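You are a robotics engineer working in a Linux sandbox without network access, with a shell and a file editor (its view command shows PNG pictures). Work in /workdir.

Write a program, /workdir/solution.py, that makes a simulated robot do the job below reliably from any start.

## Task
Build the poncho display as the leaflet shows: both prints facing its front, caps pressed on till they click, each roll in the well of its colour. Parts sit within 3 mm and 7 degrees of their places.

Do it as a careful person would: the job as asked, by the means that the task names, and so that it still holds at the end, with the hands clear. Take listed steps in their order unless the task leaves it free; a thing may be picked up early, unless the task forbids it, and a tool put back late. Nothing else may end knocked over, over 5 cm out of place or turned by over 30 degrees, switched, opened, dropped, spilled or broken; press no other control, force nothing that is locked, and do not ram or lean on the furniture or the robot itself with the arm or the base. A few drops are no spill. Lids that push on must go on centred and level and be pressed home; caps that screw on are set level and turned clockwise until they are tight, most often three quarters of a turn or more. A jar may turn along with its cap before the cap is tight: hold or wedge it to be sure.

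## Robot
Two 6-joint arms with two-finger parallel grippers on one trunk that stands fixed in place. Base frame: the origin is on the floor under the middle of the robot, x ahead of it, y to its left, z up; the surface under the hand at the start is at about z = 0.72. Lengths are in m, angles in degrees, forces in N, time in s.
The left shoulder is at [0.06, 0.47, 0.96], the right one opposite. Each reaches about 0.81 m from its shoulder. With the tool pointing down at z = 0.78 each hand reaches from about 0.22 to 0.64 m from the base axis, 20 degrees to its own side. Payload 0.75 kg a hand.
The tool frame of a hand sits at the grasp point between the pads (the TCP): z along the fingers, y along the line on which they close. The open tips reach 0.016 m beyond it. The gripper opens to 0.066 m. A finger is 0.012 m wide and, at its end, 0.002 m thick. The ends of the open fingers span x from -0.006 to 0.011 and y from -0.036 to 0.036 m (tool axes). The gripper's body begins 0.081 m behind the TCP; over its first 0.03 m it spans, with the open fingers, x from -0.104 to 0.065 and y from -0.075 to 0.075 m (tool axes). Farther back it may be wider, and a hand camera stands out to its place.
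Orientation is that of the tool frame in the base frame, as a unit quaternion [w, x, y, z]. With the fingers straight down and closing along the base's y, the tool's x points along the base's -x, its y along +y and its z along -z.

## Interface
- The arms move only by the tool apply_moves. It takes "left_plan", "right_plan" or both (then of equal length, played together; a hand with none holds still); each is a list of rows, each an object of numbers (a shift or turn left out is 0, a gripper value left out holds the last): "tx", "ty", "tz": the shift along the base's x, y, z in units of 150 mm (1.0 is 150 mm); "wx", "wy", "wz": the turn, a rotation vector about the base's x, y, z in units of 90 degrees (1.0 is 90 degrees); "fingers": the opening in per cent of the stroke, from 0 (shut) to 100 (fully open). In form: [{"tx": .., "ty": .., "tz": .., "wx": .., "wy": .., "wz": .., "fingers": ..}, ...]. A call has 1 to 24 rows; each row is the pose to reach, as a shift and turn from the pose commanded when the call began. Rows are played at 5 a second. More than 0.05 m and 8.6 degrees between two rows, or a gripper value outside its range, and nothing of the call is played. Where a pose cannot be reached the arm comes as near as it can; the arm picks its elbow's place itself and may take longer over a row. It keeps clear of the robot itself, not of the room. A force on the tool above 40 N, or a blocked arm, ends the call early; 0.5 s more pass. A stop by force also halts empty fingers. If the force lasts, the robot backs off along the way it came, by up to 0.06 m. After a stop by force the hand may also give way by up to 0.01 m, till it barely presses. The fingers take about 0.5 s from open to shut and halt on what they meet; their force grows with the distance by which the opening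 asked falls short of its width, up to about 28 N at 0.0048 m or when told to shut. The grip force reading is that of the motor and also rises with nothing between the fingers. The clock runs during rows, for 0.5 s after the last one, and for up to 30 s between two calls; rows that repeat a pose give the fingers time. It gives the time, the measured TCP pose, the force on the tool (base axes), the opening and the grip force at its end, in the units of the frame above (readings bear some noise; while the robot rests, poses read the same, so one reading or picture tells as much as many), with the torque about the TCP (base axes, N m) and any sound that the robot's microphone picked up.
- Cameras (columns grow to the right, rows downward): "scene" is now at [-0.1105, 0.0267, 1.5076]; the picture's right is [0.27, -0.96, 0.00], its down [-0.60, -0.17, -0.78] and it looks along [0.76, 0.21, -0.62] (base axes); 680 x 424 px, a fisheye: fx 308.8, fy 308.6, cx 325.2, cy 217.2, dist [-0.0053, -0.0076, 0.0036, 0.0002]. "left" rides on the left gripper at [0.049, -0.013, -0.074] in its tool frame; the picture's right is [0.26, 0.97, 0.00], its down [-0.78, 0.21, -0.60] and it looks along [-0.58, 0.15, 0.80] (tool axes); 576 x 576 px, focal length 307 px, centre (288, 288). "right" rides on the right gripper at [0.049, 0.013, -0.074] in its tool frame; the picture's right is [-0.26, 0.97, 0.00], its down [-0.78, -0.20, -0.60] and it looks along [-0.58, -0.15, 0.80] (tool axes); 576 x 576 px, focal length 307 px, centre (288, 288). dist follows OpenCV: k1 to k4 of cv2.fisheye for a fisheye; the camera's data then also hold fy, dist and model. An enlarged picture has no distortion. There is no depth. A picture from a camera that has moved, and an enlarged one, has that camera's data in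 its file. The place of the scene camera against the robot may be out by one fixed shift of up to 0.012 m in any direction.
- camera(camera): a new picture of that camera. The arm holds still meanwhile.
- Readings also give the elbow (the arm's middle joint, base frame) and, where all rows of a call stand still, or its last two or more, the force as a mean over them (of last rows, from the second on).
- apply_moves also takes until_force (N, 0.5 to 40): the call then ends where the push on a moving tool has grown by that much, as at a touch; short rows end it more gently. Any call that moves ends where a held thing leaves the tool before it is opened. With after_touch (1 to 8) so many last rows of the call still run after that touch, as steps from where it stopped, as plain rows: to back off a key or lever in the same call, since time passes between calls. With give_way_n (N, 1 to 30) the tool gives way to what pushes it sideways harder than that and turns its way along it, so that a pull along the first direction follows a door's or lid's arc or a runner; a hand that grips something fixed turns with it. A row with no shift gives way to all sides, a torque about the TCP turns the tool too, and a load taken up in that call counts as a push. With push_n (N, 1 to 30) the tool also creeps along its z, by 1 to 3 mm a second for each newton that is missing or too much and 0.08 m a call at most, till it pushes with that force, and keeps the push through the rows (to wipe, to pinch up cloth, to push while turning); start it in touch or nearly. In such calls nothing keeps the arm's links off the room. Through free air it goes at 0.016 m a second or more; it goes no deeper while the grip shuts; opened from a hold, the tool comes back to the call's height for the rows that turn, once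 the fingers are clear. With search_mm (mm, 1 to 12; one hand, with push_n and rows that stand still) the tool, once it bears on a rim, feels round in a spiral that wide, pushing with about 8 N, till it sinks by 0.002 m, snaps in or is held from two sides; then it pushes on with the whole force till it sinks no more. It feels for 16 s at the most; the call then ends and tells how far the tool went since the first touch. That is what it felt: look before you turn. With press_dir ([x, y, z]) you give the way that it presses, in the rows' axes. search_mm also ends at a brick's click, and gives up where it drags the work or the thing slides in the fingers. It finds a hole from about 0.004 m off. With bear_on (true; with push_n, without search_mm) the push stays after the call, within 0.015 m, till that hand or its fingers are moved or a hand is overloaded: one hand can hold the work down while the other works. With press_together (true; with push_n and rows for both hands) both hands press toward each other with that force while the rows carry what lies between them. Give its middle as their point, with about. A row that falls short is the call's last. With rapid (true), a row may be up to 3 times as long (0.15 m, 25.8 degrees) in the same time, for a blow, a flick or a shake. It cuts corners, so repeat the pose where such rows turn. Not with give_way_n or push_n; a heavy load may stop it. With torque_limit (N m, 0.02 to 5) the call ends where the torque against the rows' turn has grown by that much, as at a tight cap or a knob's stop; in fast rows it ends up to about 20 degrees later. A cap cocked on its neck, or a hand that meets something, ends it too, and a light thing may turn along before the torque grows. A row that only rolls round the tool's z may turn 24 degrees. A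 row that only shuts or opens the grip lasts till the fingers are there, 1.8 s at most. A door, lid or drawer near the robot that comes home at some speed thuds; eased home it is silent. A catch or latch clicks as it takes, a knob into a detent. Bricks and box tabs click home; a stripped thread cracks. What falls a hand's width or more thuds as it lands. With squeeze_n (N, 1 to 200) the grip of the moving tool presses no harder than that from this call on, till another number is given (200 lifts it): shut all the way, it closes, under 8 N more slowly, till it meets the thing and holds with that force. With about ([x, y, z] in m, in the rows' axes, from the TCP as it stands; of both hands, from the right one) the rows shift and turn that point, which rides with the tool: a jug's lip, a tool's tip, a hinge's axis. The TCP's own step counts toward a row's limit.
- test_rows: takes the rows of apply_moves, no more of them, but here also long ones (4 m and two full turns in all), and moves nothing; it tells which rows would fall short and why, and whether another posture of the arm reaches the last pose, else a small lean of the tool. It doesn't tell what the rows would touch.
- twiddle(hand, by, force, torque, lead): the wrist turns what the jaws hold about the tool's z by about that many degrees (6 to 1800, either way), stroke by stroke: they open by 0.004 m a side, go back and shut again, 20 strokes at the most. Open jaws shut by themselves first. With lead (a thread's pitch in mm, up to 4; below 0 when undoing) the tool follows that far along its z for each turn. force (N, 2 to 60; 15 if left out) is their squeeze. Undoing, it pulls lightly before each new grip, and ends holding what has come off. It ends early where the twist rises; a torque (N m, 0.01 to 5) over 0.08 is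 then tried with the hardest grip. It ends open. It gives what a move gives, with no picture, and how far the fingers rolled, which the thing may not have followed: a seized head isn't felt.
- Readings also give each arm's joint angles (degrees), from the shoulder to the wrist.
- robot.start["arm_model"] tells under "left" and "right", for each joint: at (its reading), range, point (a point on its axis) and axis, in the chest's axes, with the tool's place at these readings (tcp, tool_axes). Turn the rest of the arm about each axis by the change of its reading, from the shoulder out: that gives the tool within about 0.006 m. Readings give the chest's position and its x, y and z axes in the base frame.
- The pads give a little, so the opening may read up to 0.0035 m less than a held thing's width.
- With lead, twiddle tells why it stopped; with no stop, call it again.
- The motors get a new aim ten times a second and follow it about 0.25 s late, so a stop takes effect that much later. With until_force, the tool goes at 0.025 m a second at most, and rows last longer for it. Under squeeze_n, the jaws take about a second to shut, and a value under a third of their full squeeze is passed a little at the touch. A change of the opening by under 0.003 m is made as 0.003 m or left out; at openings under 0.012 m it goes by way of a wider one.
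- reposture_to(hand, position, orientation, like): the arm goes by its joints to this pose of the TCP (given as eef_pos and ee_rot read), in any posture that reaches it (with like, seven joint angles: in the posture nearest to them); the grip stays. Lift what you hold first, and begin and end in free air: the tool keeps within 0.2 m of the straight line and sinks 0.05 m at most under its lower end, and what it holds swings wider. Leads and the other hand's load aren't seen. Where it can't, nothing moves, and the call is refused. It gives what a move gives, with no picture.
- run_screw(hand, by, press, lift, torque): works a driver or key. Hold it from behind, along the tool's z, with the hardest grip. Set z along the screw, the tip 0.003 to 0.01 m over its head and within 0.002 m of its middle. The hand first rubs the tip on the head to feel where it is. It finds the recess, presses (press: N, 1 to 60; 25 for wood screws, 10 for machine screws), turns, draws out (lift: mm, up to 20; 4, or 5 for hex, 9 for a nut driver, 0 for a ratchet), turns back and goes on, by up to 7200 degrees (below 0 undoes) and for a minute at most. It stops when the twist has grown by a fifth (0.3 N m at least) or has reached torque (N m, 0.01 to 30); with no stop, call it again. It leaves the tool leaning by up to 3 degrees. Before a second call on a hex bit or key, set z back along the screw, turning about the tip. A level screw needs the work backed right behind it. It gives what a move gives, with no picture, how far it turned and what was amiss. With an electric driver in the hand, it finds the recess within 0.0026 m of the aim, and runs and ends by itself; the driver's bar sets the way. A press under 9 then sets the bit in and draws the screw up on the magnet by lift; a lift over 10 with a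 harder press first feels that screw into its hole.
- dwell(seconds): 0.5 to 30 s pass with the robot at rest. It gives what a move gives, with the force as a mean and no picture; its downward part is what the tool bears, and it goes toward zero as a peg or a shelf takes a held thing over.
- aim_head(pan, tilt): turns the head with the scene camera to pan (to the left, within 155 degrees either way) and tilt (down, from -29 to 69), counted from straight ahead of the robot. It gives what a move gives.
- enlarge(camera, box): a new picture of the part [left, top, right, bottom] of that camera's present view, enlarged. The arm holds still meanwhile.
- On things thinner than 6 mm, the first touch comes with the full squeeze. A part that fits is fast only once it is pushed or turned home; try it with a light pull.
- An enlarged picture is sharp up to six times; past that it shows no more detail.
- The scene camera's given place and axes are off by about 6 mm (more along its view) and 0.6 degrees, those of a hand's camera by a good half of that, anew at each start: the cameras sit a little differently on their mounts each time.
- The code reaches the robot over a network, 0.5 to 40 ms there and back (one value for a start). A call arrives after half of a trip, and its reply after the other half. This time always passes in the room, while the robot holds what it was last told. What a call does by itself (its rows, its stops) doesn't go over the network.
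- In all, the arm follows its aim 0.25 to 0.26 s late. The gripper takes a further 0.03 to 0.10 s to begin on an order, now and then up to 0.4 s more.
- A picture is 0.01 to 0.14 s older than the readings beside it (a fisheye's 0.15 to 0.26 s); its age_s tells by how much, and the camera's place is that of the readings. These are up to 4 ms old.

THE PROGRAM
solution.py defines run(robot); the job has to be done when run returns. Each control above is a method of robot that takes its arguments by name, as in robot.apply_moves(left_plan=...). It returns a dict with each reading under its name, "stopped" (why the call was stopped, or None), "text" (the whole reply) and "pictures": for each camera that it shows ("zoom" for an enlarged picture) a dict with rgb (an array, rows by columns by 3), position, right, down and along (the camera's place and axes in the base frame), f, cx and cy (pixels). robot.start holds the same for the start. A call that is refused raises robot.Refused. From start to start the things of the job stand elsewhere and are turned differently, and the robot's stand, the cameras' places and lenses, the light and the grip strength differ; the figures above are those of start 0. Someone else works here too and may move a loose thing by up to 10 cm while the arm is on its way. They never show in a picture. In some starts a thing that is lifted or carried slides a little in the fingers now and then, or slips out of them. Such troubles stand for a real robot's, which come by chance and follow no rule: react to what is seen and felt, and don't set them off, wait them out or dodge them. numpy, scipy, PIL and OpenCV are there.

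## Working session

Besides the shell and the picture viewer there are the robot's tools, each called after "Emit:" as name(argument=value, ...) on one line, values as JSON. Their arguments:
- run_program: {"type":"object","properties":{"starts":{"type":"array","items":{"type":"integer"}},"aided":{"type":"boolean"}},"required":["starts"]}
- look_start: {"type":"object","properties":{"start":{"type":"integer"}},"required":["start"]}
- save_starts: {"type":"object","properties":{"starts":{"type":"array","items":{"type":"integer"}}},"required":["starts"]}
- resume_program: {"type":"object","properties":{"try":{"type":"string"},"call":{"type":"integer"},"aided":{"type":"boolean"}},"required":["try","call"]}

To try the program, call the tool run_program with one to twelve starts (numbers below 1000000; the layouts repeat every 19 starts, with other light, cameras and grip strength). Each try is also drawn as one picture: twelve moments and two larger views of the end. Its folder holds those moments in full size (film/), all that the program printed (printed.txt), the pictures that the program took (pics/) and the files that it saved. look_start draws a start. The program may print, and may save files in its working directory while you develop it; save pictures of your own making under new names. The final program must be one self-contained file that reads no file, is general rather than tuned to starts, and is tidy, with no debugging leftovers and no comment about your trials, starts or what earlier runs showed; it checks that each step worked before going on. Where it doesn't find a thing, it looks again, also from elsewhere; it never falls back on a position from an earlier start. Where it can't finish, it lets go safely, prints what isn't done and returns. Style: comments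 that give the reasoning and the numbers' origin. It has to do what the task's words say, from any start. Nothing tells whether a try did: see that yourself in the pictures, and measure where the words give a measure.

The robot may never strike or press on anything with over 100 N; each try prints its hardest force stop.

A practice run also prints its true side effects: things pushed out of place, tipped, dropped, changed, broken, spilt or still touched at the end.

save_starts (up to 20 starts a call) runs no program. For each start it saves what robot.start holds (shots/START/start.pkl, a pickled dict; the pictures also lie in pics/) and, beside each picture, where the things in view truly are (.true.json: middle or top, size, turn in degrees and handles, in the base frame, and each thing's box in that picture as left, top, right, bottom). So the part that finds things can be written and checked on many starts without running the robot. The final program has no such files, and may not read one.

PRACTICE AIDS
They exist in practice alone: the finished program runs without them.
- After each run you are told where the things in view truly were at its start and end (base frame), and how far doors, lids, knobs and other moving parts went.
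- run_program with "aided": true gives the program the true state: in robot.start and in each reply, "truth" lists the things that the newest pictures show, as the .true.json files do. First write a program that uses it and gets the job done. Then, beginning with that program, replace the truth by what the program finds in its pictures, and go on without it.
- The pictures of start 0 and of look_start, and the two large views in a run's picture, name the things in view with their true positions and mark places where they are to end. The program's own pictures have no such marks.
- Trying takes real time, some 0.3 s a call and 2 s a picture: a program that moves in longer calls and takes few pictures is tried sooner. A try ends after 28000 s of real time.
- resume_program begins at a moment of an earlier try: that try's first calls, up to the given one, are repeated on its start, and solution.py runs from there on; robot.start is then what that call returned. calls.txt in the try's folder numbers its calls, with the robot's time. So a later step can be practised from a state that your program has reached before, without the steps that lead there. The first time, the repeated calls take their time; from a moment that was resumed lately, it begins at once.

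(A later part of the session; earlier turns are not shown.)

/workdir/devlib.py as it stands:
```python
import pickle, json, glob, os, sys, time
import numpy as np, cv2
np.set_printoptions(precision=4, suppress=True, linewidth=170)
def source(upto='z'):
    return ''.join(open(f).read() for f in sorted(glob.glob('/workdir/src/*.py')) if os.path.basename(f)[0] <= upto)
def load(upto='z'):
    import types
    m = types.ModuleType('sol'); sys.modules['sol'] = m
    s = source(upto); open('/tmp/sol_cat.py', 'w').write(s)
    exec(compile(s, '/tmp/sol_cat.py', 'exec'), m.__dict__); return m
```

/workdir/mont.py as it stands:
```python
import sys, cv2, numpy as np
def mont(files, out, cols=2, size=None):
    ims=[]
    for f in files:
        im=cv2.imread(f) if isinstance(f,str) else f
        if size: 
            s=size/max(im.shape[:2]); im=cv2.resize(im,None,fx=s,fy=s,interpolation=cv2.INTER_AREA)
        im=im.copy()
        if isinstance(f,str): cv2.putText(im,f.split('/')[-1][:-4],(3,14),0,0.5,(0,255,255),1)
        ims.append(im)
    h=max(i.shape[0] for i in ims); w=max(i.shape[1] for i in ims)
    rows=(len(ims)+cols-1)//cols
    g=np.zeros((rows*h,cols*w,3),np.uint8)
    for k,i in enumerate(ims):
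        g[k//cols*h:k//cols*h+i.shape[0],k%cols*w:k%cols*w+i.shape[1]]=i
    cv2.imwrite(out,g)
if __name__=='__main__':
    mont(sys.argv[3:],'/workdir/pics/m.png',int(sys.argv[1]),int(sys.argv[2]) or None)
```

```bash
cd /workdir; cat src/h_handling.py
```

```text
# -------------------------------------------------------------------------------- handling

# In the tool's frame: the jaws centre and align a part, but not along their pads.
GRIPPED = spread((2.5, 0.8, 2.5), (1.2, 3, 1.2))
# In the base's axes: a part that stands free may have been nudged since it was last seen.
NUDGED = spread((2, 2, 0), (0.5, 0.5, 1.5))
# Likewise for a part that has just been let go, and may have stopped short of its seat.
LEFT_ALONE = spread((1.5, 1.5, 5), (1.5, 1.5, 2.5))
NEARBY = lattice(both(0.02), both(0.02), both(0.012))


class Missing(Trouble):
    """A part is not where it was believed to be."""


class Handler:
    """Finds the parts, learns the arms' errors, and takes, carries and leaves parts."""

    def __init__(self, robot):
        self.scene = Scene(robot)
        self.belief, self.planner = self.scene.belief, Planner(self.scene)

    def held_by(self, arm):
        return next((part for part in self.scene.parts if part.parent is arm.tool), None)

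    def travel(self, arm, joints, opening=None, alone=True):
        """Takes an arm through free air, as a rule with the other one out of the way."""
        for other in self.scene.arms:
            if other is not arm and alone:
                self.park(other)
        part = self.held_by(arm)
        path = self.planner.route(arm, joints, max(arm.width, opening or 0), part)
        stopped = arm.follow(path, opening=opening)
        if stopped:
            raise Trouble(f'on the way: {stopped}')

    def park(self, arm):
        if np.abs(arm.joints.true() - PARKED).max() > 5 * DEG:
            self.travel(arm, PARKED, alone=False)

    def survey(self):
        scene = self.scene
        for arm in scene.arms:
            arm.reset(PARKED)
        scene.aim_head()
        if not scene.find(scene.board, scene.balanced(scene.view(TABLE)), ways_to_stand(BOARD),
                          lambda points: np.hypot(points[:, 0] - 0.45, points[:, 1]) < 0.25):
            raise Trouble('the board is not in view')
        wide = scene.balanced(scene.view(scene.board.corners()))
        for part in scene.parts:
            if not scene.find(part, wide, ways_to_stand(part.shape), scene.over_board):
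                print('not found', part.name)
        self.note_stands()

    def note_stands(self):
        board = inverse(self.scene.board.world())
        self.scene.stands = [solid.at(board @ part.world()) for part in self.scene.parts if part.known
                             for solid in part.shape.stand]

    def calibrate(self, arm, looks=5):
        """Learns an arm's joint offsets from views of the plinth, each where it knows least."""
        scene, plinth = self.scene, self.scene.plinth
        aim = plinth.world()[:3, 3] + (0, 0.05 * SIDE[arm.hand], 0)
        turns = np.array([attitude(-SIDE[arm.hand] * heading, lean, rolled) for heading in range(-40, 141, 20)
                          for lean in (-15, 5, 25, 45, 65) for rolled in (False, True)])
        eyes = turns @ arm.eye.local
        # The aim lies a little above the picture's middle, where the fingers don't hide it.
        sights = unit(eyes[:, :3, 2] - 0.25 * eyes[:, :3, 1])
        tools = np.vstack([shift(*(aim - away * sights - eyes[:, :3, 3]).T) @ turns for away in (0.24, 0.31)])
        joints, span = joints_for(arm.hand, tools)
        # Until then the tool may be 3 cm from where it is believed to be.
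        obstacles = [(solid, bonus - 0.02) for solid, bonus in self.planner.obstacles()]
        usable_ = (strain(joints, span) < 1.5) & (np.tile(sights[:, 2], 2) < -0.55) & (tools[:, 2, 3] > 0.9)
        joints = joints[usable_][arm_gaps(arm.hand, joints[usable_], STROKE, obstacles) > 0.009]
        seen = []
        for _ in range(looks + 3):
            if len(seen) == looks or not len(joints):
                break
            novelty = np.min([np.linalg.norm(np.minimum(np.abs(joints - other), 1.0), axis=1) for other in seen]
                             or [np.zeros(len(joints))], 0)
            best = np.argmax(novelty - 0.25 * np.abs(joints - arm.joints.true()).max(1))
            self.travel(arm, joints[best])
            if scene.observe(scene.view(plinth.corners(), arm), plinth):
                seen.append(joints[best])
            joints = np.delete(joints, best, 0)
        if len(seen) < 3:
            raise Trouble(f'the {arm.hand} camera does not find the plinth')

    def look(self, arm, places, parts):
        """Looks at some places from the hand and from the head; tells which parts were confirmed."""
        points = (np.atleast_2d(places)[:, None] + NEARBY).reshape(-1, 3)
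        views, seen = [self.scene.view(points, arm), self.scene.view(points)], {}
        for part in parts:
            # The view that shows more of the part goes first, as it is less easily misled.
            views.sort(key=lambda view: -self.scene.in_sight(view, part))
            seen[part] = any([self.scene.observe(view, part) for view in views])
        return seen

    def take(self, arm, part, grip):
        """Looks at a part from close by, grips it and lifts it clear."""
        shape = part.shape
        self.travel(arm, arm.joints_for(part.world() @ grip @ shift(z=-BACK)), shape.opening)
        self.belief.loosen(part, in_axes_of(part.world(), NUDGED))
        if not self.look(arm, part.corners(), [part])[part]:
            raise Missing(f'the {part.name} is no longer there')
        target, resting, berth = part.world() @ grip, part.world(), self.planner.origin(part)
        arm.glide([target @ shift(z=-0.6 * BACK), target])
        arm.grip(0)
        if not -0.0045 < arm.width - shape.width < 0.003:
            arm.grip(shape.opening)
            arm.glide([target @ shift(z=-BACK)])
            raise Missing(f'the jaws shut to {arm.width / MM:.0f} mm on the {part.name}')
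        self.hold(arm, part, resting)
        arm.glide([shift(z=berth.clear - resting[2, 3]) @ arm.tool.world()], 0.25, free=False)

    def hold(self, arm, part, frame):
        """Makes a part ride on the tool, centred between the jaws."""
        local = inverse(arm.tool.world()) @ frame
        grip = inverse(local)[:3, 3] * ((1, 0, 1) if part.shape in (SIGN, STRIP) else (0, 0, 1))
        local = shift(y=-carry(local, grip[None])[0, 1]) @ local
        into = adjoint(inverse(local))
        part.put(self.belief, arm.tool.world() @ local, into @ GRIPPED @ into.T, arm.tool)

    def measure(self, part, targets=(), places=None):
        """Measures a held part anew, as it may have slid, and in the same pictures what it goes into."""
        arm, into = self.holder(part), adjoint(inverse(part.local))
        places = part.corners() if places is None else np.vstack([part.corners(), places])
        for slide in (0.3, 1, 4):
            if arm.width < part.shape.width - 0.0045:
                break
            self.belief.loosen(part, slide ** 2 * into @ GRIPPED @ into.T)
            seen = self.look(arm, places, [part, *targets])
            if seen[part]:
                for target in targets:
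                    if not seen[target]:
                        raise Missing(f'the {target.name} is no longer there')
                return
        raise Missing(f'the {part.name} has left the fingers')

    def holder(self, part):
        return next((arm for arm in self.scene.arms if part.parent is arm.tool), None)

    def move_part(self, part, frames, speed=0.3, **options):
        return self.holder(part).glide(frames @ inverse(part.local), speed, **options)

    def carry_to(self, part, berth):
        """Carries a part to above the seat of a berth that suits its grip best, and gives that seat."""
        arm, grip = self.holder(part), inverse(part.local)
        costs = self.planner.costs(arm, part, berth, grip[None])[:, 0]
        if np.isinf(costs.min()):
            raise Trouble(f'the {part.name} is held so that it cannot be put in place')
        self.travel(arm, arm.joints_for(berth.lifted()[costs.argmin()] @ grip))
        return berth.seats[costs.argmin()]

    def let_go(self, part, seat, parent=None):
        """Opens the jaws, draws the hand back along the fingers and looks whether the part stays."""
        arm = self.holder(part)
        part.put(self.belief, seat, in_axes_of(seat, LEFT_ALONE), parent)
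        arm.grip(part.shape.opening)
        arm.glide([arm.tool.world() @ shift(z=-BACK)], free=False)
        if not self.look(arm, part.corners(), [part] if parent is None else [parent, part])[part]:
            raise Missing(f'the {part.name} did not stay where it was put')

    def lower(self, part, seat):
        """Stands a held part down on a level place."""
        in_plinth = seat[2, 3] > BOARD_TOP + 0.005
        self.measure(part, [self.scene.plinth] * bool(in_plinth), seat[None, :3, 3])
        self.move_part(part, [shift(z=0.008) @ seat, shift(z=-0.002) @ seat], 0.2, free=False)

    def slide_grip(self, part, grip):
        """Moves the jaws along a plate that stands on its edge; ajar, they keep it from falling."""
        arm, frame = self.holder(part), part.world()
        arm.grip(part.shape.width + 0.005)
        arm.glide([frame @ grip], 0.35)
        arm.grip(0)
        self.hold(arm, part, frame)
        self.move_part(part, [shift(z=0.03) @ part.world()], 0.25, free=False)

    def bring(self, part, goal):
        """Brings a part to above a goal by as many grips as that takes, and gives the seat to use."""
        for _ in range(4):
            leg = self.planner.leg(part, goal, self.holder(part))
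            if np.isinf(leg.cost):
                raise Trouble(f'no hand can bring the {part.name} to its place')
            if not self.holder(part):
                self.take(leg.arm, part, leg.grip)
                self.measure(part)
            seat = self.carry_to(part, leg.berth)
            if leg.berth is goal:
                return seat
            self.lower(part, seat)
            if leg.berth.kind == 'shift':
                self.slide_grip(part, leg.next_grip)
                self.measure(part)
            else:
                self.let_go(part, seat)
        raise Trouble(f'no grip on the {part.name} serves')

    def slide_plinth(self, goal):
        """Draws the plinth over the board with fingertips in its wells; it is too heavy to lift."""
        plinth, hooks, tools = self.scene.plinth, self.planner.hooks(goal), {}
        if len(hooks) == 1:
            # One hand alone cannot steer it, so it only brings it within the other's reach.
            goal = between(plinth.world(), goal, min(1, 0.05 / apart(plinth.world(), goal)[0]))
        for arm, (well, hook) in hooks.items():
            self.travel(arm, arm.joints_for(shift(*(plinth.world() @ well)[:3, 3]) @ hook @ shift(z=-BACK)), 0,
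                        alone=not tools)
            self.belief.loosen(plinth, in_axes_of(plinth.world(), NUDGED))
            if not self.look(arm, carry(plinth.world() @ well, lattice(both(0.06), both(0.06), [0])), [plinth])[plinth]:
                raise Missing('the plinth is no longer there')
            tools[arm] = shift(*(plinth.world() @ well)[:3, 3]) @ hook
            arm.glide([tools[arm]], 0.3)
        # The fingers have play in the wells, so a first pull ends up to a centimetre short.
        for _ in range(3):
            way = max(apart(plinth.world() @ well, goal @ well)[0] for well, _ in hooks.values())
            if way > 0.005:
                tools = self.pull(tools, {arm: well for arm, (well, _) in hooks.items()}, goal, way)
        for arm in hooks:
            arm.ease_off()
        for arm in hooks:
            arm.glide([arm.tool.world() @ shift(z=-BACK)], 0.3, free=False)
        self.find_slid_plinth(plinth.world())

    def pull(self, tools, wells, goal, way):
        """The hands advance by turns, a centimetre at a time, and pull harder while they lag."""
        start, share, lag = self.scene.plinth.world(), 0.0, 0.0
        for _ in range(int(way / 0.01) + 10):
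            share = min(1.0, share + 0.01 / way * (lag < 0.012))
            frame = between(start, goal, share)
            aims = {arm: shift(*((frame - start) @ well)[:3, 3]) @ tools[arm] for arm, well in wells.items()}
            lag = max([arm.insist(aim) for arm, aim in aims.items()])
            if share == 1 and lag < 0.003:
                break
        self.find_slid_plinth(frame)
        return aims

    def find_slid_plinth(self, frame):
        plinth = self.scene.plinth
        plinth.put(self.belief, frame, in_axes_of(frame, spread((9, 9, 0.3), (0.2, 0.2, 3.5))))
        if not self.scene.observe(self.scene.view(plinth.corners()), plinth):
            raise Missing('the plinth did not follow the hands')
```

```bash
cd /workdir; cat src/i_fitting.py src/j_job.py dev.py x3.py
```

```text
# ------------------------------------------------------------------- fitting parts together

@dataclass
class Tuck:
    """A way into a close fit: tipped, a part's low corner finds the hole and then its walls.

    The walls hold the part while it is set upright, so the arm needs to be true only to 2 mm.
    All but the last figure are pairs, for the part's x and y."""
    corner: np.ndarray              # of the foot
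    tilt: np.ndarray                # degrees by which the top leans that way
    inset: np.ndarray               # how far short of the wall the corner comes down
    beyond: np.ndarray              # how far past the wall the soft arm is then sent
    sink: float                     # how far below the rim it is sent meanwhile

    def pose(self, height, across=(-1, -1), tipped=(1, 1)):
        """The part against the rim: across runs from the inset (-1) to beyond the wall (1)."""
        side = np.multiply(across, np.where(np.greater(across, 0), self.beyond, self.inset))
        x, y = np.radians(self.tilt * tipped)
        return pose(spin([-y, x, 0]), np.r_[self.corner + side, height]) @ shift(*-self.corner)

    def poses(self):
        """One for each row: down, then to the wall and upright, first in x and then in y."""
        state, rows = np.array([HOVER, -1, -1, 1, 1]), []

        def go(count, **changes):
            end = np.array([changes.get(name, value) for name, value in zip(('z', 'x', 'y', 'tip_x', 'tip_y'), state)])
            rows.extend(np.linspace(state, end, count + 1)[1:])
            state[:] = end

        go(6, z=-self.sink)
        for axis, tilt in zip('xy', self.tilt):
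            if tilt:
                go(5, **{axis: 1})
                go(int(abs(tilt) / 1.6) + 3, **{'tip_' + axis: 0})
        go(4, z=-self.sink - 0.003, x=0.3, y=0.3)
        return np.array([self.pose(row[0], row[1:3], row[3:]) for row in rows])


def mirrored(corner, tilt, inset, beyond, sink):
    """The tuck toward each corner; lengths are given in millimetres."""
    signs = itertools.product(*[(1, -1) if each else (1,) for each in tilt])
    return [Tuck(np.multiply(corner, sign) * MM, np.multiply(tilt, sign), np.multiply(inset, sign) * MM,
                 np.multiply(beyond, sign) * MM, sink * MM) for sign in signs]


HOVER = 0.007
TUCKS = {
    POST: mirrored((11, 11), (10, 10), (3, 3), (3.5, 3.5), 4.5),
    # 4 degrees lift the sign's far corner over the peg; the posts give way to it.
    SIGN: mirrored((136, 0), (4, 0), (3, 0), (2, 0), 8),
    STRIP: mirrored((100, 2.5), (1, 15), (2, 1.8), (3, 4.5), 3),
    ROLL: mirrored((19, 0), (8, 0), (3, 0), (3.5, 0), 5) + mirrored((0, 19), (0, 8), (0, 3), (0, 3.5), 5),
}


class Fitter(Handler):
    def tucks_for(self, part, rim):
        """The tucks that the hand and the part have room for, the easiest first."""
        arm, tucks, grip = self.holder(part), TUCKS[part.shape], inverse(part.local)
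        frames = np.array([rim @ tuck.pose(0, (0, 0)) for tuck in tucks])
        joints, span = joints_for(arm.hand, frames @ grip)
        obstacles = self.planner.obstacles(but=part)
        costs = strain(joints, span) + beyond(-arm_gaps(arm.hand, joints, arm.width, obstacles), -0.012, 0.003)
        if part.shape is not SIGN:
            others = [(solid, 0) for other in self.scene.parts[1:] if other.known and other is not part
                      for solid in other.solids()]
            costs += beyond(-gaps(frames, SKINS[part.shape], others), -0.008, 0.002)
        return [tucks[k] for k in np.argsort(costs) if costs[k] < costs.min() + 3] or tucks

    def height_over(self, part, frame):
        """Of the highest point of a part's foot over the origin of a frame."""
        corners = part.shape.solids[0].corners
        return carry(inverse(frame) @ part.world(), corners[corners[:, 2] < MM])[:, 2].max()

    def tuck_in(self, part, rim, depth, targets):
        """Puts a held part into its hole; rim() gives its upright pose with the foot at the rim."""
        arm = self.holder(part)
        tucks = self.tucks_for(part, rim())
        for attempt in range(6):
            tuck = tucks[attempt // 2 % len(tucks)]
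            self.move_part(part, [rim() @ tuck.pose(HOVER + 0.005), rim() @ tuck.pose(HOVER)])
            self.measure(part, targets)
            arm.run(arm.path_through(rim() @ tuck.poses() @ inverse(part.local)))
            if part.shape in (SIGN, STRIP):
                # With one end on the rim, a plate turns in the fingers and the arm cannot tell.
                self.measure(part, targets)
            if self.height_over(part, rim()) < -0.002 and self.push_down(part, rim() @ shift(z=-depth)):
                return
            self.move_part(part, [shift(z=HOVER + 0.005 - self.height_over(part, rim())) @ part.world()], free=False)
        raise Trouble(f'the {part.name} does not go in')

    def push_down(self, part, seat):
        """Slides a part that has entered its hole down to a seat, rocking it if it sticks."""
        arm = self.holder(part)
        self.move_part(part, [shift(z=-0.002) @ seat], 0.2, free=False)
        for force in (4, 8):
            if self.height_over(part, seat) < 0.0025:
                break
            angles = np.linspace(0, 4 * np.pi, 20)
            sway = 0.003 * np.sin(angles / 4)
            frames = shift(sway * np.cos(angles), sway * np.sin(angles), -0.002) @ seat
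            pushes = np.outer(np.minimum(np.sin(angles / 4) * 2, 1), wrench(seat[:3, 3], (0, 0, -force)))
            arm.run(arm.path_through(frames @ inverse(part.local)), pushes=pushes)
        return self.height_over(part, seat) < 0.0035

    def press_on(self, cap, post, seat):
        """Sets a held cap over a post's peg and presses until it clicks."""
        arm, spot = self.holder(cap), inverse(post.world()) @ seat

        def over(height):
            return post.world() @ spot @ shift(z=height)

        for attempt in range(8):
            self.move_part(cap, [over(PEG_HIGH + 0.012)], free=False)
            if attempt % 2 == 0:
                self.move_part(cap, [over(PEG_HIGH + 0.004)], 0.1)
                self.measure(cap, [post], over(0)[None, :3, 3])
            self.move_part(cap, [over(PEG_HIGH + 0.0015)], 0.1)
            log('CAP hover', mmdeg(inverse(over(PEG_HIGH)) @ cap.world()))
            self.move_part(cap, [over(0)], 0.05, free=False)
            log('CAP down', mmdeg(inverse(over(0)) @ cap.world()))
            if self.height_over(cap, over(0)) < PEG_HIGH - 0.002:
                break
        arm.heard, goal = '', arm.joints_for(over(-0.001) @ inverse(cap.local))
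        for force in (6, 11, 16, 21, 26, 31):
            arm.run([goal] * 3, pushes=np.outer(np.linspace(force - 3, force, 3), wrench(seat[:3, 3], (0, 0, -1))))
            log('CAP force', force, mmdeg(inverse(over(0)) @ cap.world()), _Log.last[arm.hand + '_ft_force'], arm.width)
            if 'click' in arm.heard:
                break
        arm.run([arm.joints.true()] * 4, pushes=np.outer(np.linspace(force, 0, 5)[1:], wrench(seat[:3, 3], (0, 0, -1))))
        if 'click' not in arm.heard:
            raise Trouble('the cap does not click')


# --------------------------------------------------------------------------------- the job

class Job(Fitter):
    def __init__(self, robot):
        super().__init__(robot)
        self.seats = {}             # of the parts that are in place, in the plinth's frame

    def nearest(self, parts, place):
        return min((part for part in parts if part not in self.seats),
                   key=lambda part: (self.holder(part) is None, np.linalg.norm(part.world()[:3, 3] - place)))

    def leave(self, part, seat):
        """Lets go of a part that is in its seat, and makes sure that it sits there."""
        plinth = self.scene.plinth
        self.let_go(part, plinth.world() @ seat, plinth)
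        log('LEFT', part.name, mmdeg(inverse(seat) @ part.local))
        self.seats[part] = seat

    def place_plinth(self):
        for _ in range(3):
            plinth, goal = self.scene.plinth, self.planner.plinth_place()
            distance, angle = apart(plinth.world(), goal)
            log('PLINTH', plinth.world()[:2, 3].round(3).tolist(), yaw_of(plinth.world()), '->', goal[:2, 3].round(3).tolist(), yaw_of(goal))
            if distance < (0.025 if plinth.world()[0, 3] < HANDY[0] + 0.025 else 0.012) and angle < 5 * DEG:
                break
            self.slide_plinth(goal)

    def fit_into_plinth(self, part, seat, heights=(0.0,)):
        """A part may be let go some heights above its seat if the hand cannot get down there."""
        plinth, heights = self.scene.plinth, np.array(heights)
        turns = ALL_ROUND if part.shape.outline else np.eye(4)[None]
        seats = plinth.world() @ seat @ (shift(z=heights)[:, None] @ turns).reshape(-1, 4, 4)
        goal = Berth(seats, plinth.world()[2, 3] + 0.014, np.repeat((heights / 0.008) ** 2, len(turns)))
        chosen = inverse(plinth.world()) @ self.bring(part, goal)
        self.tuck_in(part, lambda: plinth.world() @ shift(z=-chosen[2, 3]) @ chosen, -chosen[2, 3], [plinth])
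        self.leave(part, shift(z=seat[2, 3] - chosen[2, 3]) @ chosen)

    def fit_post(self, socket):
        seat = shift(*SOCKETS[socket]) @ turn_z(180 * socket)
        self.fit_into_plinth(self.nearest(self.scene.posts, (self.scene.plinth.world() @ seat)[:3, 3]), seat)

    def fit_sign(self):
        scene, seat = self.scene, shift(y=SOCKETS[0][1], z=SOCKETS[0][2] + GROOVE_FLOOR)
        posts = sorted(scene.posts, key=lambda post: post.local[0, 3])

        def rim():
            tops = np.array([carry(post.world(), np.array([[0, 0, POST_HIGH]]))[0] for post in posts])
            return shift(*tops.mean(0)) @ turn_z(np.degrees(np.arctan2(*(tops[1] - tops[0])[1::-1])))

        # From up to 6 cm above its seat the sign slides down the grooves by itself.
        heights = np.linspace(0, 0.06, 5)
        goal = Berth(scene.plinth.world() @ seat @ shift(z=heights), rim()[2, 3] + 0.022, (heights / 0.025) ** 2)
        chosen = self.bring(scene.sign, goal)
        self.tuck_in(scene.sign, rim, rim()[2, 3] - chosen[2, 3], posts)
        self.leave(scene.sign, seat)

    def fit_cap(self, socket):
        scene = self.scene
        post = sorted(scene.posts, key=lambda post: post.local[0, 3])[socket]
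        top = post.world() @ shift(PEG_X, 0, POST_HIGH)
        cap = self.nearest(scene.caps, top[:3, 3])
        seat = self.bring(cap, Berth(top @ ALL_ROUND, top[2, 3] + PEG_HIGH + 0.014))
        self.press_on(cap, post, seat)
        self.leave(cap, inverse(scene.plinth.world()) @ seat)

    def fit_strip(self):
        self.fit_into_plinth(self.scene.strip, shift(*SLOT))

    def fit_roll(self, well):
        self.fit_into_plinth(self.scene.rolls[well], shift(*WELLS[well]), (0, 0.012))

    def steps(self):
        """The leaflet's steps; within one, the side that is farther from the parts comes first."""
        left_first = 1 if self.scene.plinth.world()[1, 0] < 0 else -1
        sides, wells = range(2)[::left_first], range(6)[::-left_first]
        return ([('plinth within reach', self.place_plinth)]
                + [('post', self.fit_post, side) for side in sides] + [('sign', self.fit_sign)]
                + [('cap', self.fit_cap, side) for side in sides] + [('strip', self.fit_strip)]
                + [('plinth within reach', self.place_plinth)] + [('roll', self.fit_roll, well) for well in wells])


# ===================================================================== development hooks
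import pickle as _pk, time as _time, io as _io, traceback as _tb, os as _os
np.set_printoptions(precision=2, suppress=True, linewidth=200)
class _Log:
    f = open('dev.txt', 'w'); bin = open('dev.pkl', 'wb'); calls = 0; t = 0; views = 0; truth = None; cpu0 = _time.process_time()
def log(*a):
    print(f'[{_Log.calls:3d} {_Log.t:5.0f}s]', *a, file=_Log.f, flush=True)
def dump(*a): _pk.dump(a, _Log.bin); _Log.bin.flush()
class _Robot:
    def __init__(s, r): s._r = r; s.start = r.start; s.Refused = r.Refused
    def __getattr__(s, name):
        def call(**kw):
            try: rep = getattr(s._r, name)(**kw)
            except Exception as e: log('REFUSED', name, str(e)[:300]); raise
            finally: _Log.calls += 1
            _Log.t = rep.get('time_s', _Log.t); _Log.last = rep
            if rep.get('truth'): _Log.truth = rep['truth']
            if name not in ('enlarge', 'camera'):
                extra = [l for l in rep['text'].split('\n') if l and not l.startswith(('time_s', 'left_', 'right_', 'chest', 'head', 'left joints allow', 'right joints allow'))]
                if extra or rep['stopped']: log('   text:', name, extra, rep['stopped'] if rep['stopped'] not in extra else '')
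            return rep
        return call
def mmdeg(T): x = untwist(T); return np.r_[x[:3] * 1e3, np.degrees(x[3:])].round(1)
_view = Scene.view
def _view2(self, points, arm=None):
    v = _view(self, points, arm); _Log.views += 1; v.no = _Log.views; v.cam = arm.hand if arm else 'scene'
    dump('view', v.no, v.cam, _Log.calls, cv2.imencode('.jpg', v.rgb[..., ::-1], [1, 96])[1].tobytes(), v.focal, v.centre, v.eye.world(), _Log.truth); return v
Scene.view = _view2
_fit = Scene.fit
_SH = {BOARD: 'BOARD', PLINTH: 'PLINTH', SIGN: 'SIGN', STRIP: 'STRIP', POST: 'POST', CAP: 'CAP', ROLL: 'ROLL'}
def _fit2(self, view, part, doubt=None):
    t = _time.process_time(); m = _fit(self, view, part, doubt); exp = inverse(view.eye.world()) @ part.world(); cov = self.covers(view, part)
    E = visible_edges(view, part.shape, m.relative, cov)
    d = self.belief.doubt(part, view.eye) + spread(0.2, 0.1) if doubt is None else doubt
    dump('fit', view.no, part.name, _SH[part.shape], exp, d, m.relative, m.share, E.astype(np.float32), [(s.corners.astype(np.float32), s.planes.astype(np.float32), g) for s, g in cov])
    log(f'   fit v{view.no} {view.cam[0]} {part.name} n={m.count} share={m.share:.2f} d={mmdeg(inverse(exp) @ m.relative)} {_time.process_time() - t:.1f}s')
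    return m
Scene.fit = _fit2
_follow = Arm.follow
def _follow2(self, path, speed=1.0, opening=None, free=True, **o):
    q0 = self.joints.reading.copy(); t0 = _Log.t; r = _follow(self, path, speed, opening, free, **o)
    goal = np.array(path[-1]); T = tool_at(self.hand, goal); e = (self.joints.world()[:3, 3] - T[:3, 3]) * 1e3
    cmd = joints_for(self.hand, self.command)[0]
    dump('move', self.hand, q0, np.array(path) - self.joints.offset, cmd, self.joints.reading.copy(), free, speed, self.width)
    log(f'   {self.hand[0]} move {_Log.t - t0:.1f}s to {T[:3, 3].round(3).tolist()} err {e.round(1)} dq {np.degrees(self.joints.true() - goal).round(2)} w={self.width * 1e3:.1f} F={_Log.last[self.hand + "_ft_force"]}')
    return r
Arm.follow = _follow2
class _P(_pk.Pickler):
    def persistent_id(s, o):
        if isinstance(o, _Robot): return ('robot',)
        if isinstance(o, Shape): return ('g', _SH[o])
        if isinstance(o, type) and globals().get(o.__name__) is o and o.__module__ == Scene.__module__: return ('g', o.__name__)
    def reducer_override(s, o):
        if not isinstance(o, (type, Shape, _Robot)) and type(o).__module__ == Scene.__module__ and hasattr(o, '__dict__') and not callable(o): return (object.__new__, (type(o),), o.__dict__)
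        return NotImplemented
def checkpoint(job, tag):
    _P(open(f'ck_{_Log.calls}_{tag}.pkl', 'wb')).dump((job, _Log.calls, _Log.views)); log('CHECKPOINT', tag, 'cpu', round(_time.process_time() - _Log.cpu0))
def restore(robot, path):
    class U(_pk.Unpickler):
        def persistent_load(s, p): return robot if p[0] == 'robot' else globals()[p[1]]
    job, _Log.calls, _Log.views = U(open(path, 'rb')).load(); return job

def _trace(cls, name, fmt):
    f = getattr(cls, name)
    def g(self, *a, **k):
        t = _time.process_time(); r = f(self, *a, **k); log(name.upper(), fmt(self, r, *a), f'{_time.process_time() - t:.1f}s cpu'); return r
    setattr(cls, name, g)
def _desc(g): return f"x{g[0,3]*1e3:.0f} z{g[2,3]*1e3:.0f} lean{np.degrees(np.arccos(-g[2,2])):.0f} head{np.degrees(np.arctan2(g[1,2],g[0,2])):.0f}{' rolled' if g[2,0]>1e-6 else ''}"
_trace(Planner, 'leg', lambda s, r, part, *a: f'{part.name} cost {r.cost:.1f} ' + (f'{r.arm.hand} {r.berth.kind} [{_desc(r.grip)}]' + (f' -> [{_desc(r.next_grip)}]' if r.next_grip is not None else '') if r.arm else ''))
_trace(Planner, 'hook', lambda s, r, arm, *a: f'{arm.hand} {r is not None and _desc(r)}')
_trace(Fitter, 'height_over', lambda s, r, part, frame: f'{part.name} {r*1e3:.1f} rel {mmdeg(inverse(frame) @ part.world())}')
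_trace(Arm, 'insist', lambda s, r, tool: f'{s.hand} lag {r*1e3:.1f} err {((s.tool.world()[:3,3]-tool[:3,3])*1e3).round(1)} effort {np.degrees(s.effort).round(1)} F {_Log.last[s.hand+"_ft_force"]}')
_trace(Arm, 'grip', lambda s, r, o: f'{s.hand} {o*1e3:.0f} -> {s.width*1e3:.1f}')
RESUME = None
def run(robot):
    robot = _Robot(robot)
    try:
        if RESUME: h = restore(robot, RESUME)
        else:
            h = Job(robot); h.survey(); h.done = 0
            for arm in h.scene.arms: h.calibrate(arm, 4)
            checkpoint(h, 'cal')
        steps = h.steps()
        while h.done < len(steps):
            name, f, *a = steps[h.done]; log('STEP', h.done, name, a)
            try: f(*a)
            except Trouble as e:
                log('TROUBLE', _tb.format_exc()[-500:]); print(name, e)
                if name not in ('cap', 'strip', 'roll'): break
                for arm in h.scene.arms:
                    p = h.held_by(arm)
                    if p:
                        p.put(h.belief, p.world(), RESTING); arm.grip(p.shape.opening); arm.glide([arm.tool.world() @ shift(z=-BACK)], free=False); h.seats[p] = None
            h.done += 1; checkpoint(h, f'step{h.done}')
        for arm in h.scene.arms: h.park(arm)
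    except Exception:
        log(_tb.format_exc()); print(_tb.format_exc()[-600:])
```

```bash
cd /workdir; ls runs | tail -8; ls runs/013_start13 | head -30; grep -v "^\[.*fit v" runs/013_start13/dev.txt | cut -c1-220 | tail -45
```

```text
012_start13
012_start5
012_start9
013_start1
013_start13
013_start18
013_start2
013_start5
calls.txt
ck_111_step1.pkl
ck_40_cal.pkl
dev.pkl
dev.txt
film
film.png
pics
printed.txt
solution.py
[114   165s]    text: apply_moves ['stops so far: 1'] None
[114   165s]    r move 8.6s to [0.482, -0.353, 0.824] err [5.1 2.7 9.5] dq [ 0.37 -0.24 -1.82 -0.58  1.54  1.92] w=45.8 F=[-9.8, 0.9, 4.3]
[117   167s]    text: apply_moves ['stops so far: 1'] None
[117   167s]    r move 2.6s to [0.48, -0.307, 0.799] err [7.  1.6 8. ] dq [ 0.06  0.16 -2.23 -0.8   1.65  2.34] w=45.8 F=[-6.5, -1.2, 5.4]
[118   168s]    text: apply_moves ['stops so far: 1'] None
[118   168s] GRIP right 0 -> 21.4 0.0s cpu
[119   170s]    text: apply_moves ['stops so far: 1'] None
[119   170s]    r move 1.9s to [0.485, -0.303, 0.837] err [0.9 1.4 3.3] dq [ 0.06  0.45 -1.37 -0.72  1.6   1.94] w=21.1 F=[3.1, 0.3, -8.2]
[122   173s]    text: apply_moves ['stops so far: 1'] None
[122   173s]    l move 2.7s to [0.279, 0.411, 1.094] err [ -1.8 -27.1  22. ] dq [ 4.5   0.01 -3.9   2.39  0.93  4.47] w=0.0 F=[3.3, -1.9, 5.0]
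[123   178s]    text: apply_moves ['stops so far: 1'] None
[123   178s]    r move 4.7s to [0.4, -0.005, 0.86] err [9.  1.2 7.3] dq [-0.86  0.33 -1.88 -1.7   0.99  2.21] w=21.1 F=[1.7, 0.5, 3.3]
[126   181s]    text: apply_moves ['stops so far: 1'] None
[126   181s]    r move 3.4s to [0.401, -0.005, 0.821] err [4.7 2.8 8.6] dq [-0.54 -0.06 -1.54 -2.3   1.06  2.62] w=21.1 F=[-7.0, -7.1, 5.6]
[127   183s]    text: apply_moves ['stops so far: 1'] None
[127   183s] GRIP right 46 -> 46.1 0.0s cpu
[128   185s]    text: apply_moves ['stops so far: 1'] None
[128   185s]    r move 2.1s to [0.402, -0.047, 0.853] err [1.8 3.7 2.6] dq [-0.12  0.49 -1.62 -2.2   0.72  2.34] w=46.1 F=[8.1, 8.3, -7.8]
[130   185s] LEG post cost 0.3 left home [x0 z70 lean49 head90] 0.1s cpu
[131   189s]    text: apply_moves ['stops so far: 1'] None
[132   191s]    text: apply_moves ['stops so far: 1'] None
[132   191s]    r move 6.7s to [0.279, -0.411, 1.094] err [ 0.9  4.1 10.7] dq [-0.24 -0.18 -1.81  1.33  0.71 -0.41] w=46.1 F=[5.4, 2.1, 4.7]
[133   196s]    text: apply_moves ['stops so far: 1'] None
[133   196s]    l move 5.0s to [0.407, 0.034, 0.852] err [  0.3 -28.9  22.1] dq [ 1.31  2.36 -8.14 -2.68  5.36  6.23] w=45.8 F=[-6.9, 6.6, 3.0]
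[136   199s]    text: apply_moves ['stops so far: 1'] None
[136   199s]    l move 3.0s to [0.404, -0.004, 0.819] err [  1.9 -27.1  22.5] dq [ 0.86  2.26 -8.21 -2.96  5.25  7.09] w=45.8 F=[-8.4, 9.6, 3.7]
[137   200s]    text: apply_moves ['stops so far: 1'] None
[137   200s] GRIP left 0 -> 15.5 0.0s cpu
[138   202s]    text: apply_moves ['stops so far: 1'] None
[138   202s] GRIP left 46 -> 46.6 0.0s cpu
[139   204s]    text: apply_moves ['stops so far: 1'] None
[139   204s]    l move 2.3s to [0.407, 0.034, 0.852] err [  2.  -25.1  13.5] dq [ 1.02  2.85 -7.35 -1.95  4.57  5.6 ] w=46.6 F=[12.3, -10.7, -5.8]
[139   204s] TROUBLE ^^^^^^^^^^^^^^^^^^^^^^^^^
  File "solution.py", line 1843, in fit_into_plinth
    chosen = inverse(plinth.world()) @ self.bring(part, goal)
                                       ~~~~~~~~~~^^^^^^^^^^^^
  File "solution.py", line 1618, in bring
    self.take(leg.arm, part, leg.grip)
    ~~~~~~~~~^^^^^^^^^^^^^^^^^^^^^^^^^
  File "solution.py", line 1544, in take
    raise Missing(f'the jaws shut to {arm.width / MM:.0f} mm on the {part.name}')
<run_path>.Missing: the jaws shut to 47 mm on the post

[140   209s]    text: apply_moves ['stops so far: 1'] None
[140   209s]    l move 5.5s to [0.279, 0.411, 1.094] err [ -0.5 -24.4  23.3] dq [ 4.26 -0.51 -3.7   1.84  0.31  5.49] w=46.6 F=[4.8, -2.9, 6.0]
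```

```bash
cd /workdir; grep -v "^\[.*fit v" runs/013_start1/dev.txt | cut -c1-220 | tail -32; echo ------; tail -30 runs/013_start18/dev.txt | cut -c1-220; cat rep.py
```

```text
[130   172s]    r move 2.2s to [0.407, -0.102, 0.847] err [24.6 12.5 34.1] dq [-1.14 -1.08 -4.26 -0.75  0.36  0.5 ] w=0.0 F=[8.0, 9.5, -6.3]
[131   172s] PLINTH [0.435, 0.023] -92.60104157671445 -> [0.436, 0.023] -91.02936994203539
[131   172s] CHECKPOINT step1 cpu 30
[131   172s] STEP 1 post [0]
[131   172s] LEG post cost 4.3 right rest [x-0 z70 lean49 head-90] -> [x0 z70 lean60 head90] 0.5s cpu
[132   177s]    text: apply_moves ['stops so far: 1'] None
[132   177s]    l move 5.1s to [0.279, 0.411, 1.094] err [ 1.9 -5.1 12.2] dq [ 0.37 -0.33 -1.93  0.85  0.31  0.58] w=0.0 F=[7.1, -1.1, 4.5]
[133   182s]    text: apply_moves ['stops so far: 1'] None
[134   185s]    text: apply_moves ['stops so far: 1'] None
[134   185s]    r move 7.7s to [0.516, -0.296, 0.832] err [24.6  7.5 35.3] dq [ -0.19   2.4  -11.06  -1.86   9.16   9.89] w=46.2 F=[-13.3, -0.7, 2.2]
[137   188s]    text: apply_moves ['stops so far: 1'] None
[137   188s]    r move 2.7s to [0.515, -0.261, 0.799] err [26.6  5.8 40.8] dq [ -0.79   1.15 -10.17  -2.44   8.79   9.87] w=45.9 F=[-9.7, -2.9, 5.1]
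[138   189s]    text: apply_moves ['stops so far: 1'] None
[138   189s] GRIP right 0 -> 0.0 0.0s cpu
[139   190s]    text: apply_moves ['stops so far: 1'] None
[139   190s] GRIP right 46 -> 45.6 0.0s cpu
[140   192s]    text: apply_moves ['stops so far: 1'] None
[140   192s]    r move 2.1s to [0.514, -0.299, 0.832] err [25.3 10.3 32.6] dq [  0.13   2.94 -11.41  -1.61   9.1    9.04] w=46.2 F=[16.0, 0.9, -5.1]
[140   192s] TROUBLE ^^^^^^^^^^^^^^^^^^^^^^^^^
  File "solution.py", line 1843, in fit_into_plinth
    chosen = inverse(plinth.world()) @ self.bring(part, goal)
                                       ~~~~~~~~~~^^^^^^^^^^^^
  File "solution.py", line 1618, in bring
    self.take(leg.arm, part, leg.grip)
    ~~~~~~~~~^^^^^^^^^^^^^^^^^^^^^^^^^
  File "solution.py", line 1544, in take
    raise Missing(f'the jaws shut to {arm.width / MM:.0f} mm on the {part.name}')
<run_path>.Missing: the jaws shut to 46 mm on the post

[141   196s]    text: apply_moves ['stops so far: 1'] None
[142   199s]    text: apply_moves ['stops so far: 1'] None
[142   199s]    r move 6.4s to [0.279, -0.411, 1.094] err [21.4 12.8 40.7] dq [-1.68  2.74 -9.14  4.06  1.64  0.42] w=46.2 F=[5.0, 0.7, 3.6]
------
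[200   309s]    fit v62 s post n=0 share=0.00 d=[0. 0. 0. 0. 0. 0.] 0.1s
[200   309s]    fit v62 s plinth n=191 share=0.95 d=[ 0.  -0.1 -0.1  0.  -0.   0. ] 0.1s
[200   309s]    fit v61 r plinth n=0 share=0.00 d=[0. 0. 0. 0. 0. 0.] 0.0s
[202   319s] HEIGHT_OVER post 12.8 rel [  2.7 -14.2  12.1  -2.7  -0.9  -0.6] 0.0s cpu
[202   319s] HEIGHT_OVER post 12.8 rel [  2.7 -14.2  12.1  -2.7  -0.9  -0.6] 0.0s cpu
[203   320s]    r move 1.0s to [0.541, -0.21, 0.849] err [ 1.7 -0.3  1. ] dq [-0.16  0.06 -0.18 -0.34  0.04  0.18] w=20.9 F=[-6.7, -5.8, 9.0]
[204   325s]    r move 4.7s to [0.539, -0.203, 0.845] err [ 3.4 -1.2 -0.3] dq [-0.37  0.35 -0.61  0.29 -0.05 -0.67] w=20.9 F=[-6.3, -5.1, 6.7]
[206   325s]    fit v63 r post n=43 share=0.63 d=[-1.4  1.1 -0.3  0.4  0.8 -0.1] 0.2s
[206   325s]    fit v64 s post n=0 share=0.00 d=[0. 0. 0. 0. 0. 0.] 0.0s
[206   325s]    fit v64 s plinth n=236 share=0.96 d=[-0.  0.  0. -0. -0.  0.] 0.1s
[206   325s]    fit v63 r plinth n=15 share=1.00 d=[ 0.  -0.3 -0.4 -0.1  0.   0. ] 0.0s
[208   325s]    fit v65 r post n=39 share=0.97 d=[-1.7  8.4  1.2  7.9  1.2 -2.4] 0.5s
[208   325s]    fit v66 s post n=0 share=0.00 d=[0. 0. 0. 0. 0. 0.] 0.0s
[208   325s]    fit v66 s plinth n=236 share=0.96 d=[-0.  0. -0. -0. -0.  0.] 0.1s
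[208   325s]    fit v65 r plinth n=14 share=1.00 d=[ 0.  -0.5 -0.4 -0.1 -0.   0. ] 0.1s
[210   325s]    fit v67 r post n=40 share=0.97 d=[-1.5  8.8  8.2 11.2  1.1 -2.6] 1.1s
[210   325s]    fit v68 s post n=0 share=0.00 d=[0. 0. 0. 0. 0. 0.] 0.0s
[210   325s]    fit v68 s plinth n=236 share=0.96 d=[-0.  0. -0. -0. -0.  0.] 0.1s
[210   325s]    fit v67 r plinth n=14 share=1.00 d=[ 0.1 -0.5 -0.5 -0.1 -0.   0. ] 0.1s
[210   325s] TROUBLE e 1844, in fit_into_plinth
    self.tuck_in(part, lambda: plinth.world() @ shift(z=-chosen[2, 3]) @ chosen, -chosen[2, 3], [plinth])
    ~~~~~~~~~~~~^^^^^^^^^^^^^^^^^^^^^^^^^^^^^^^^^^^^^^^^^^^^^^^^^^^^^^^^^^^^^^^^^^^^^^^^^^^^^^^^^^^^^^^^^
  File "solution.py", line 1757, in tuck_in
    self.measure(part, targets)
    ~~~~~~~~~~~~^^^^^^^^^^^^^^^
  File "solution.py", line 1570, in measure
    raise Missing(f'the {part.name} has left the fingers')
<run_path>.Missing: the post has left the fingers

[211   332s]    r move 7.8s to [0.279, -0.411, 1.094] err [-0.3  0.6  0.4] dq [ 0.18 -0.21  0.09 -0.03 -0.16  0.2 ] w=20.9 F=[8.2, 1.8, 4.9]
from devlib import *
from mont import mont
S=load('f'); globals().update({k:v for k,v in S.__dict__.items() if not k.startswith('__')})
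class Eye:
    def __init__(s,T): s.T=T
    def world(s): return s.T
def read(run):
    f=open(glob.glob(f'/workdir/runs/{run}*/dev.pkl')[0],'rb'); V={}; F=[]; M=[]
    while True:
        try: e=pickle.load(f)
        except Exception: break
        if e[0]=='view': V[e[1]]=e
        elif e[0]=='fit': F.append(e)
        else: M.append(e)
    return V,F,M
def mkview(e):
    rgb=cv2.imdecode(np.frombuffer(e[4],np.uint8),1)[...,::-1]
    return View(dict(rgb=np.ascontiguousarray(rgb),f=e[5],cx=e[6][0]+.5,cy=e[6][1]+.5),Eye(e[7]))
def covers_of(f): return [(Solid(c.astype(float),p.astype(float)),g) for c,p,g in f[9]]
def overlay(V,F,no,size=500,crop=False,name=None):
    v=mkview(V[no]); k=size/v.size[0]; box=(0,0,v.size[0])
    fs=[f for f in F if f[1]==no and len(f[8]) and (name is None or name in f[2])]
    if crop and fs:
        p=v.trace(fs[-1][6],fs[-1][8].astype(float))[0]; r=np.ptp(p,axis=0).max()*.6+8; c=(p.min(0)+p.max(0))/2; box=(c[0]-r,c[1]-r,2*r); k=size/box[2]
    A=np.array([[k,0,(.5-box[0])*k-.5],[0,k,(.5-box[1])*k-.5]])
    src=v.rgb if k>=1 else cv2.GaussianBlur(v.rgb,(0,0),.4/k)
    im=cv2.warpAffine(src,A,(size,size),flags=cv2.INTER_LINEAR)
    for f in fs:
        p,n,_=v.trace(f[6],f[8].astype(float)); miss,ok=v.edge_near(p,n,2); ok&=np.abs(miss)<1.3
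        for (x,y),o in zip(p@A[:,:2].T+A[:,2],ok): cv2.circle(im,(int(x*16),int(y*16)),14,(0,255,255) if o else (255,0,255),-1,cv2.LINE_AA,4)
    cv2.putText(im,f"v{no} "+' '.join(f"{f[2][:4]}{f[7]:.2f}" for f in fs),(3,14),0,.45,(255,255,0),1)
    return np.ascontiguousarray(im[...,::-1])
if __name__=='__main__':
    # rep.py run cols size v1 v2c run2:v3 ...
    run=sys.argv[1]; V,F,M=read(run); out=[]
    for a in sys.argv[4:]:
        if ':' in a: run,a=a.split(':'); V,F,M=read(run)
        out.append(overlay(V,F,int(a.rstrip('cn')),int(sys.argv[3]),a.endswith('c'),'none' if a.endswith('n') else None))
    mont(out,'/workdir/pics/m.png',int(sys.argv[2]))
```

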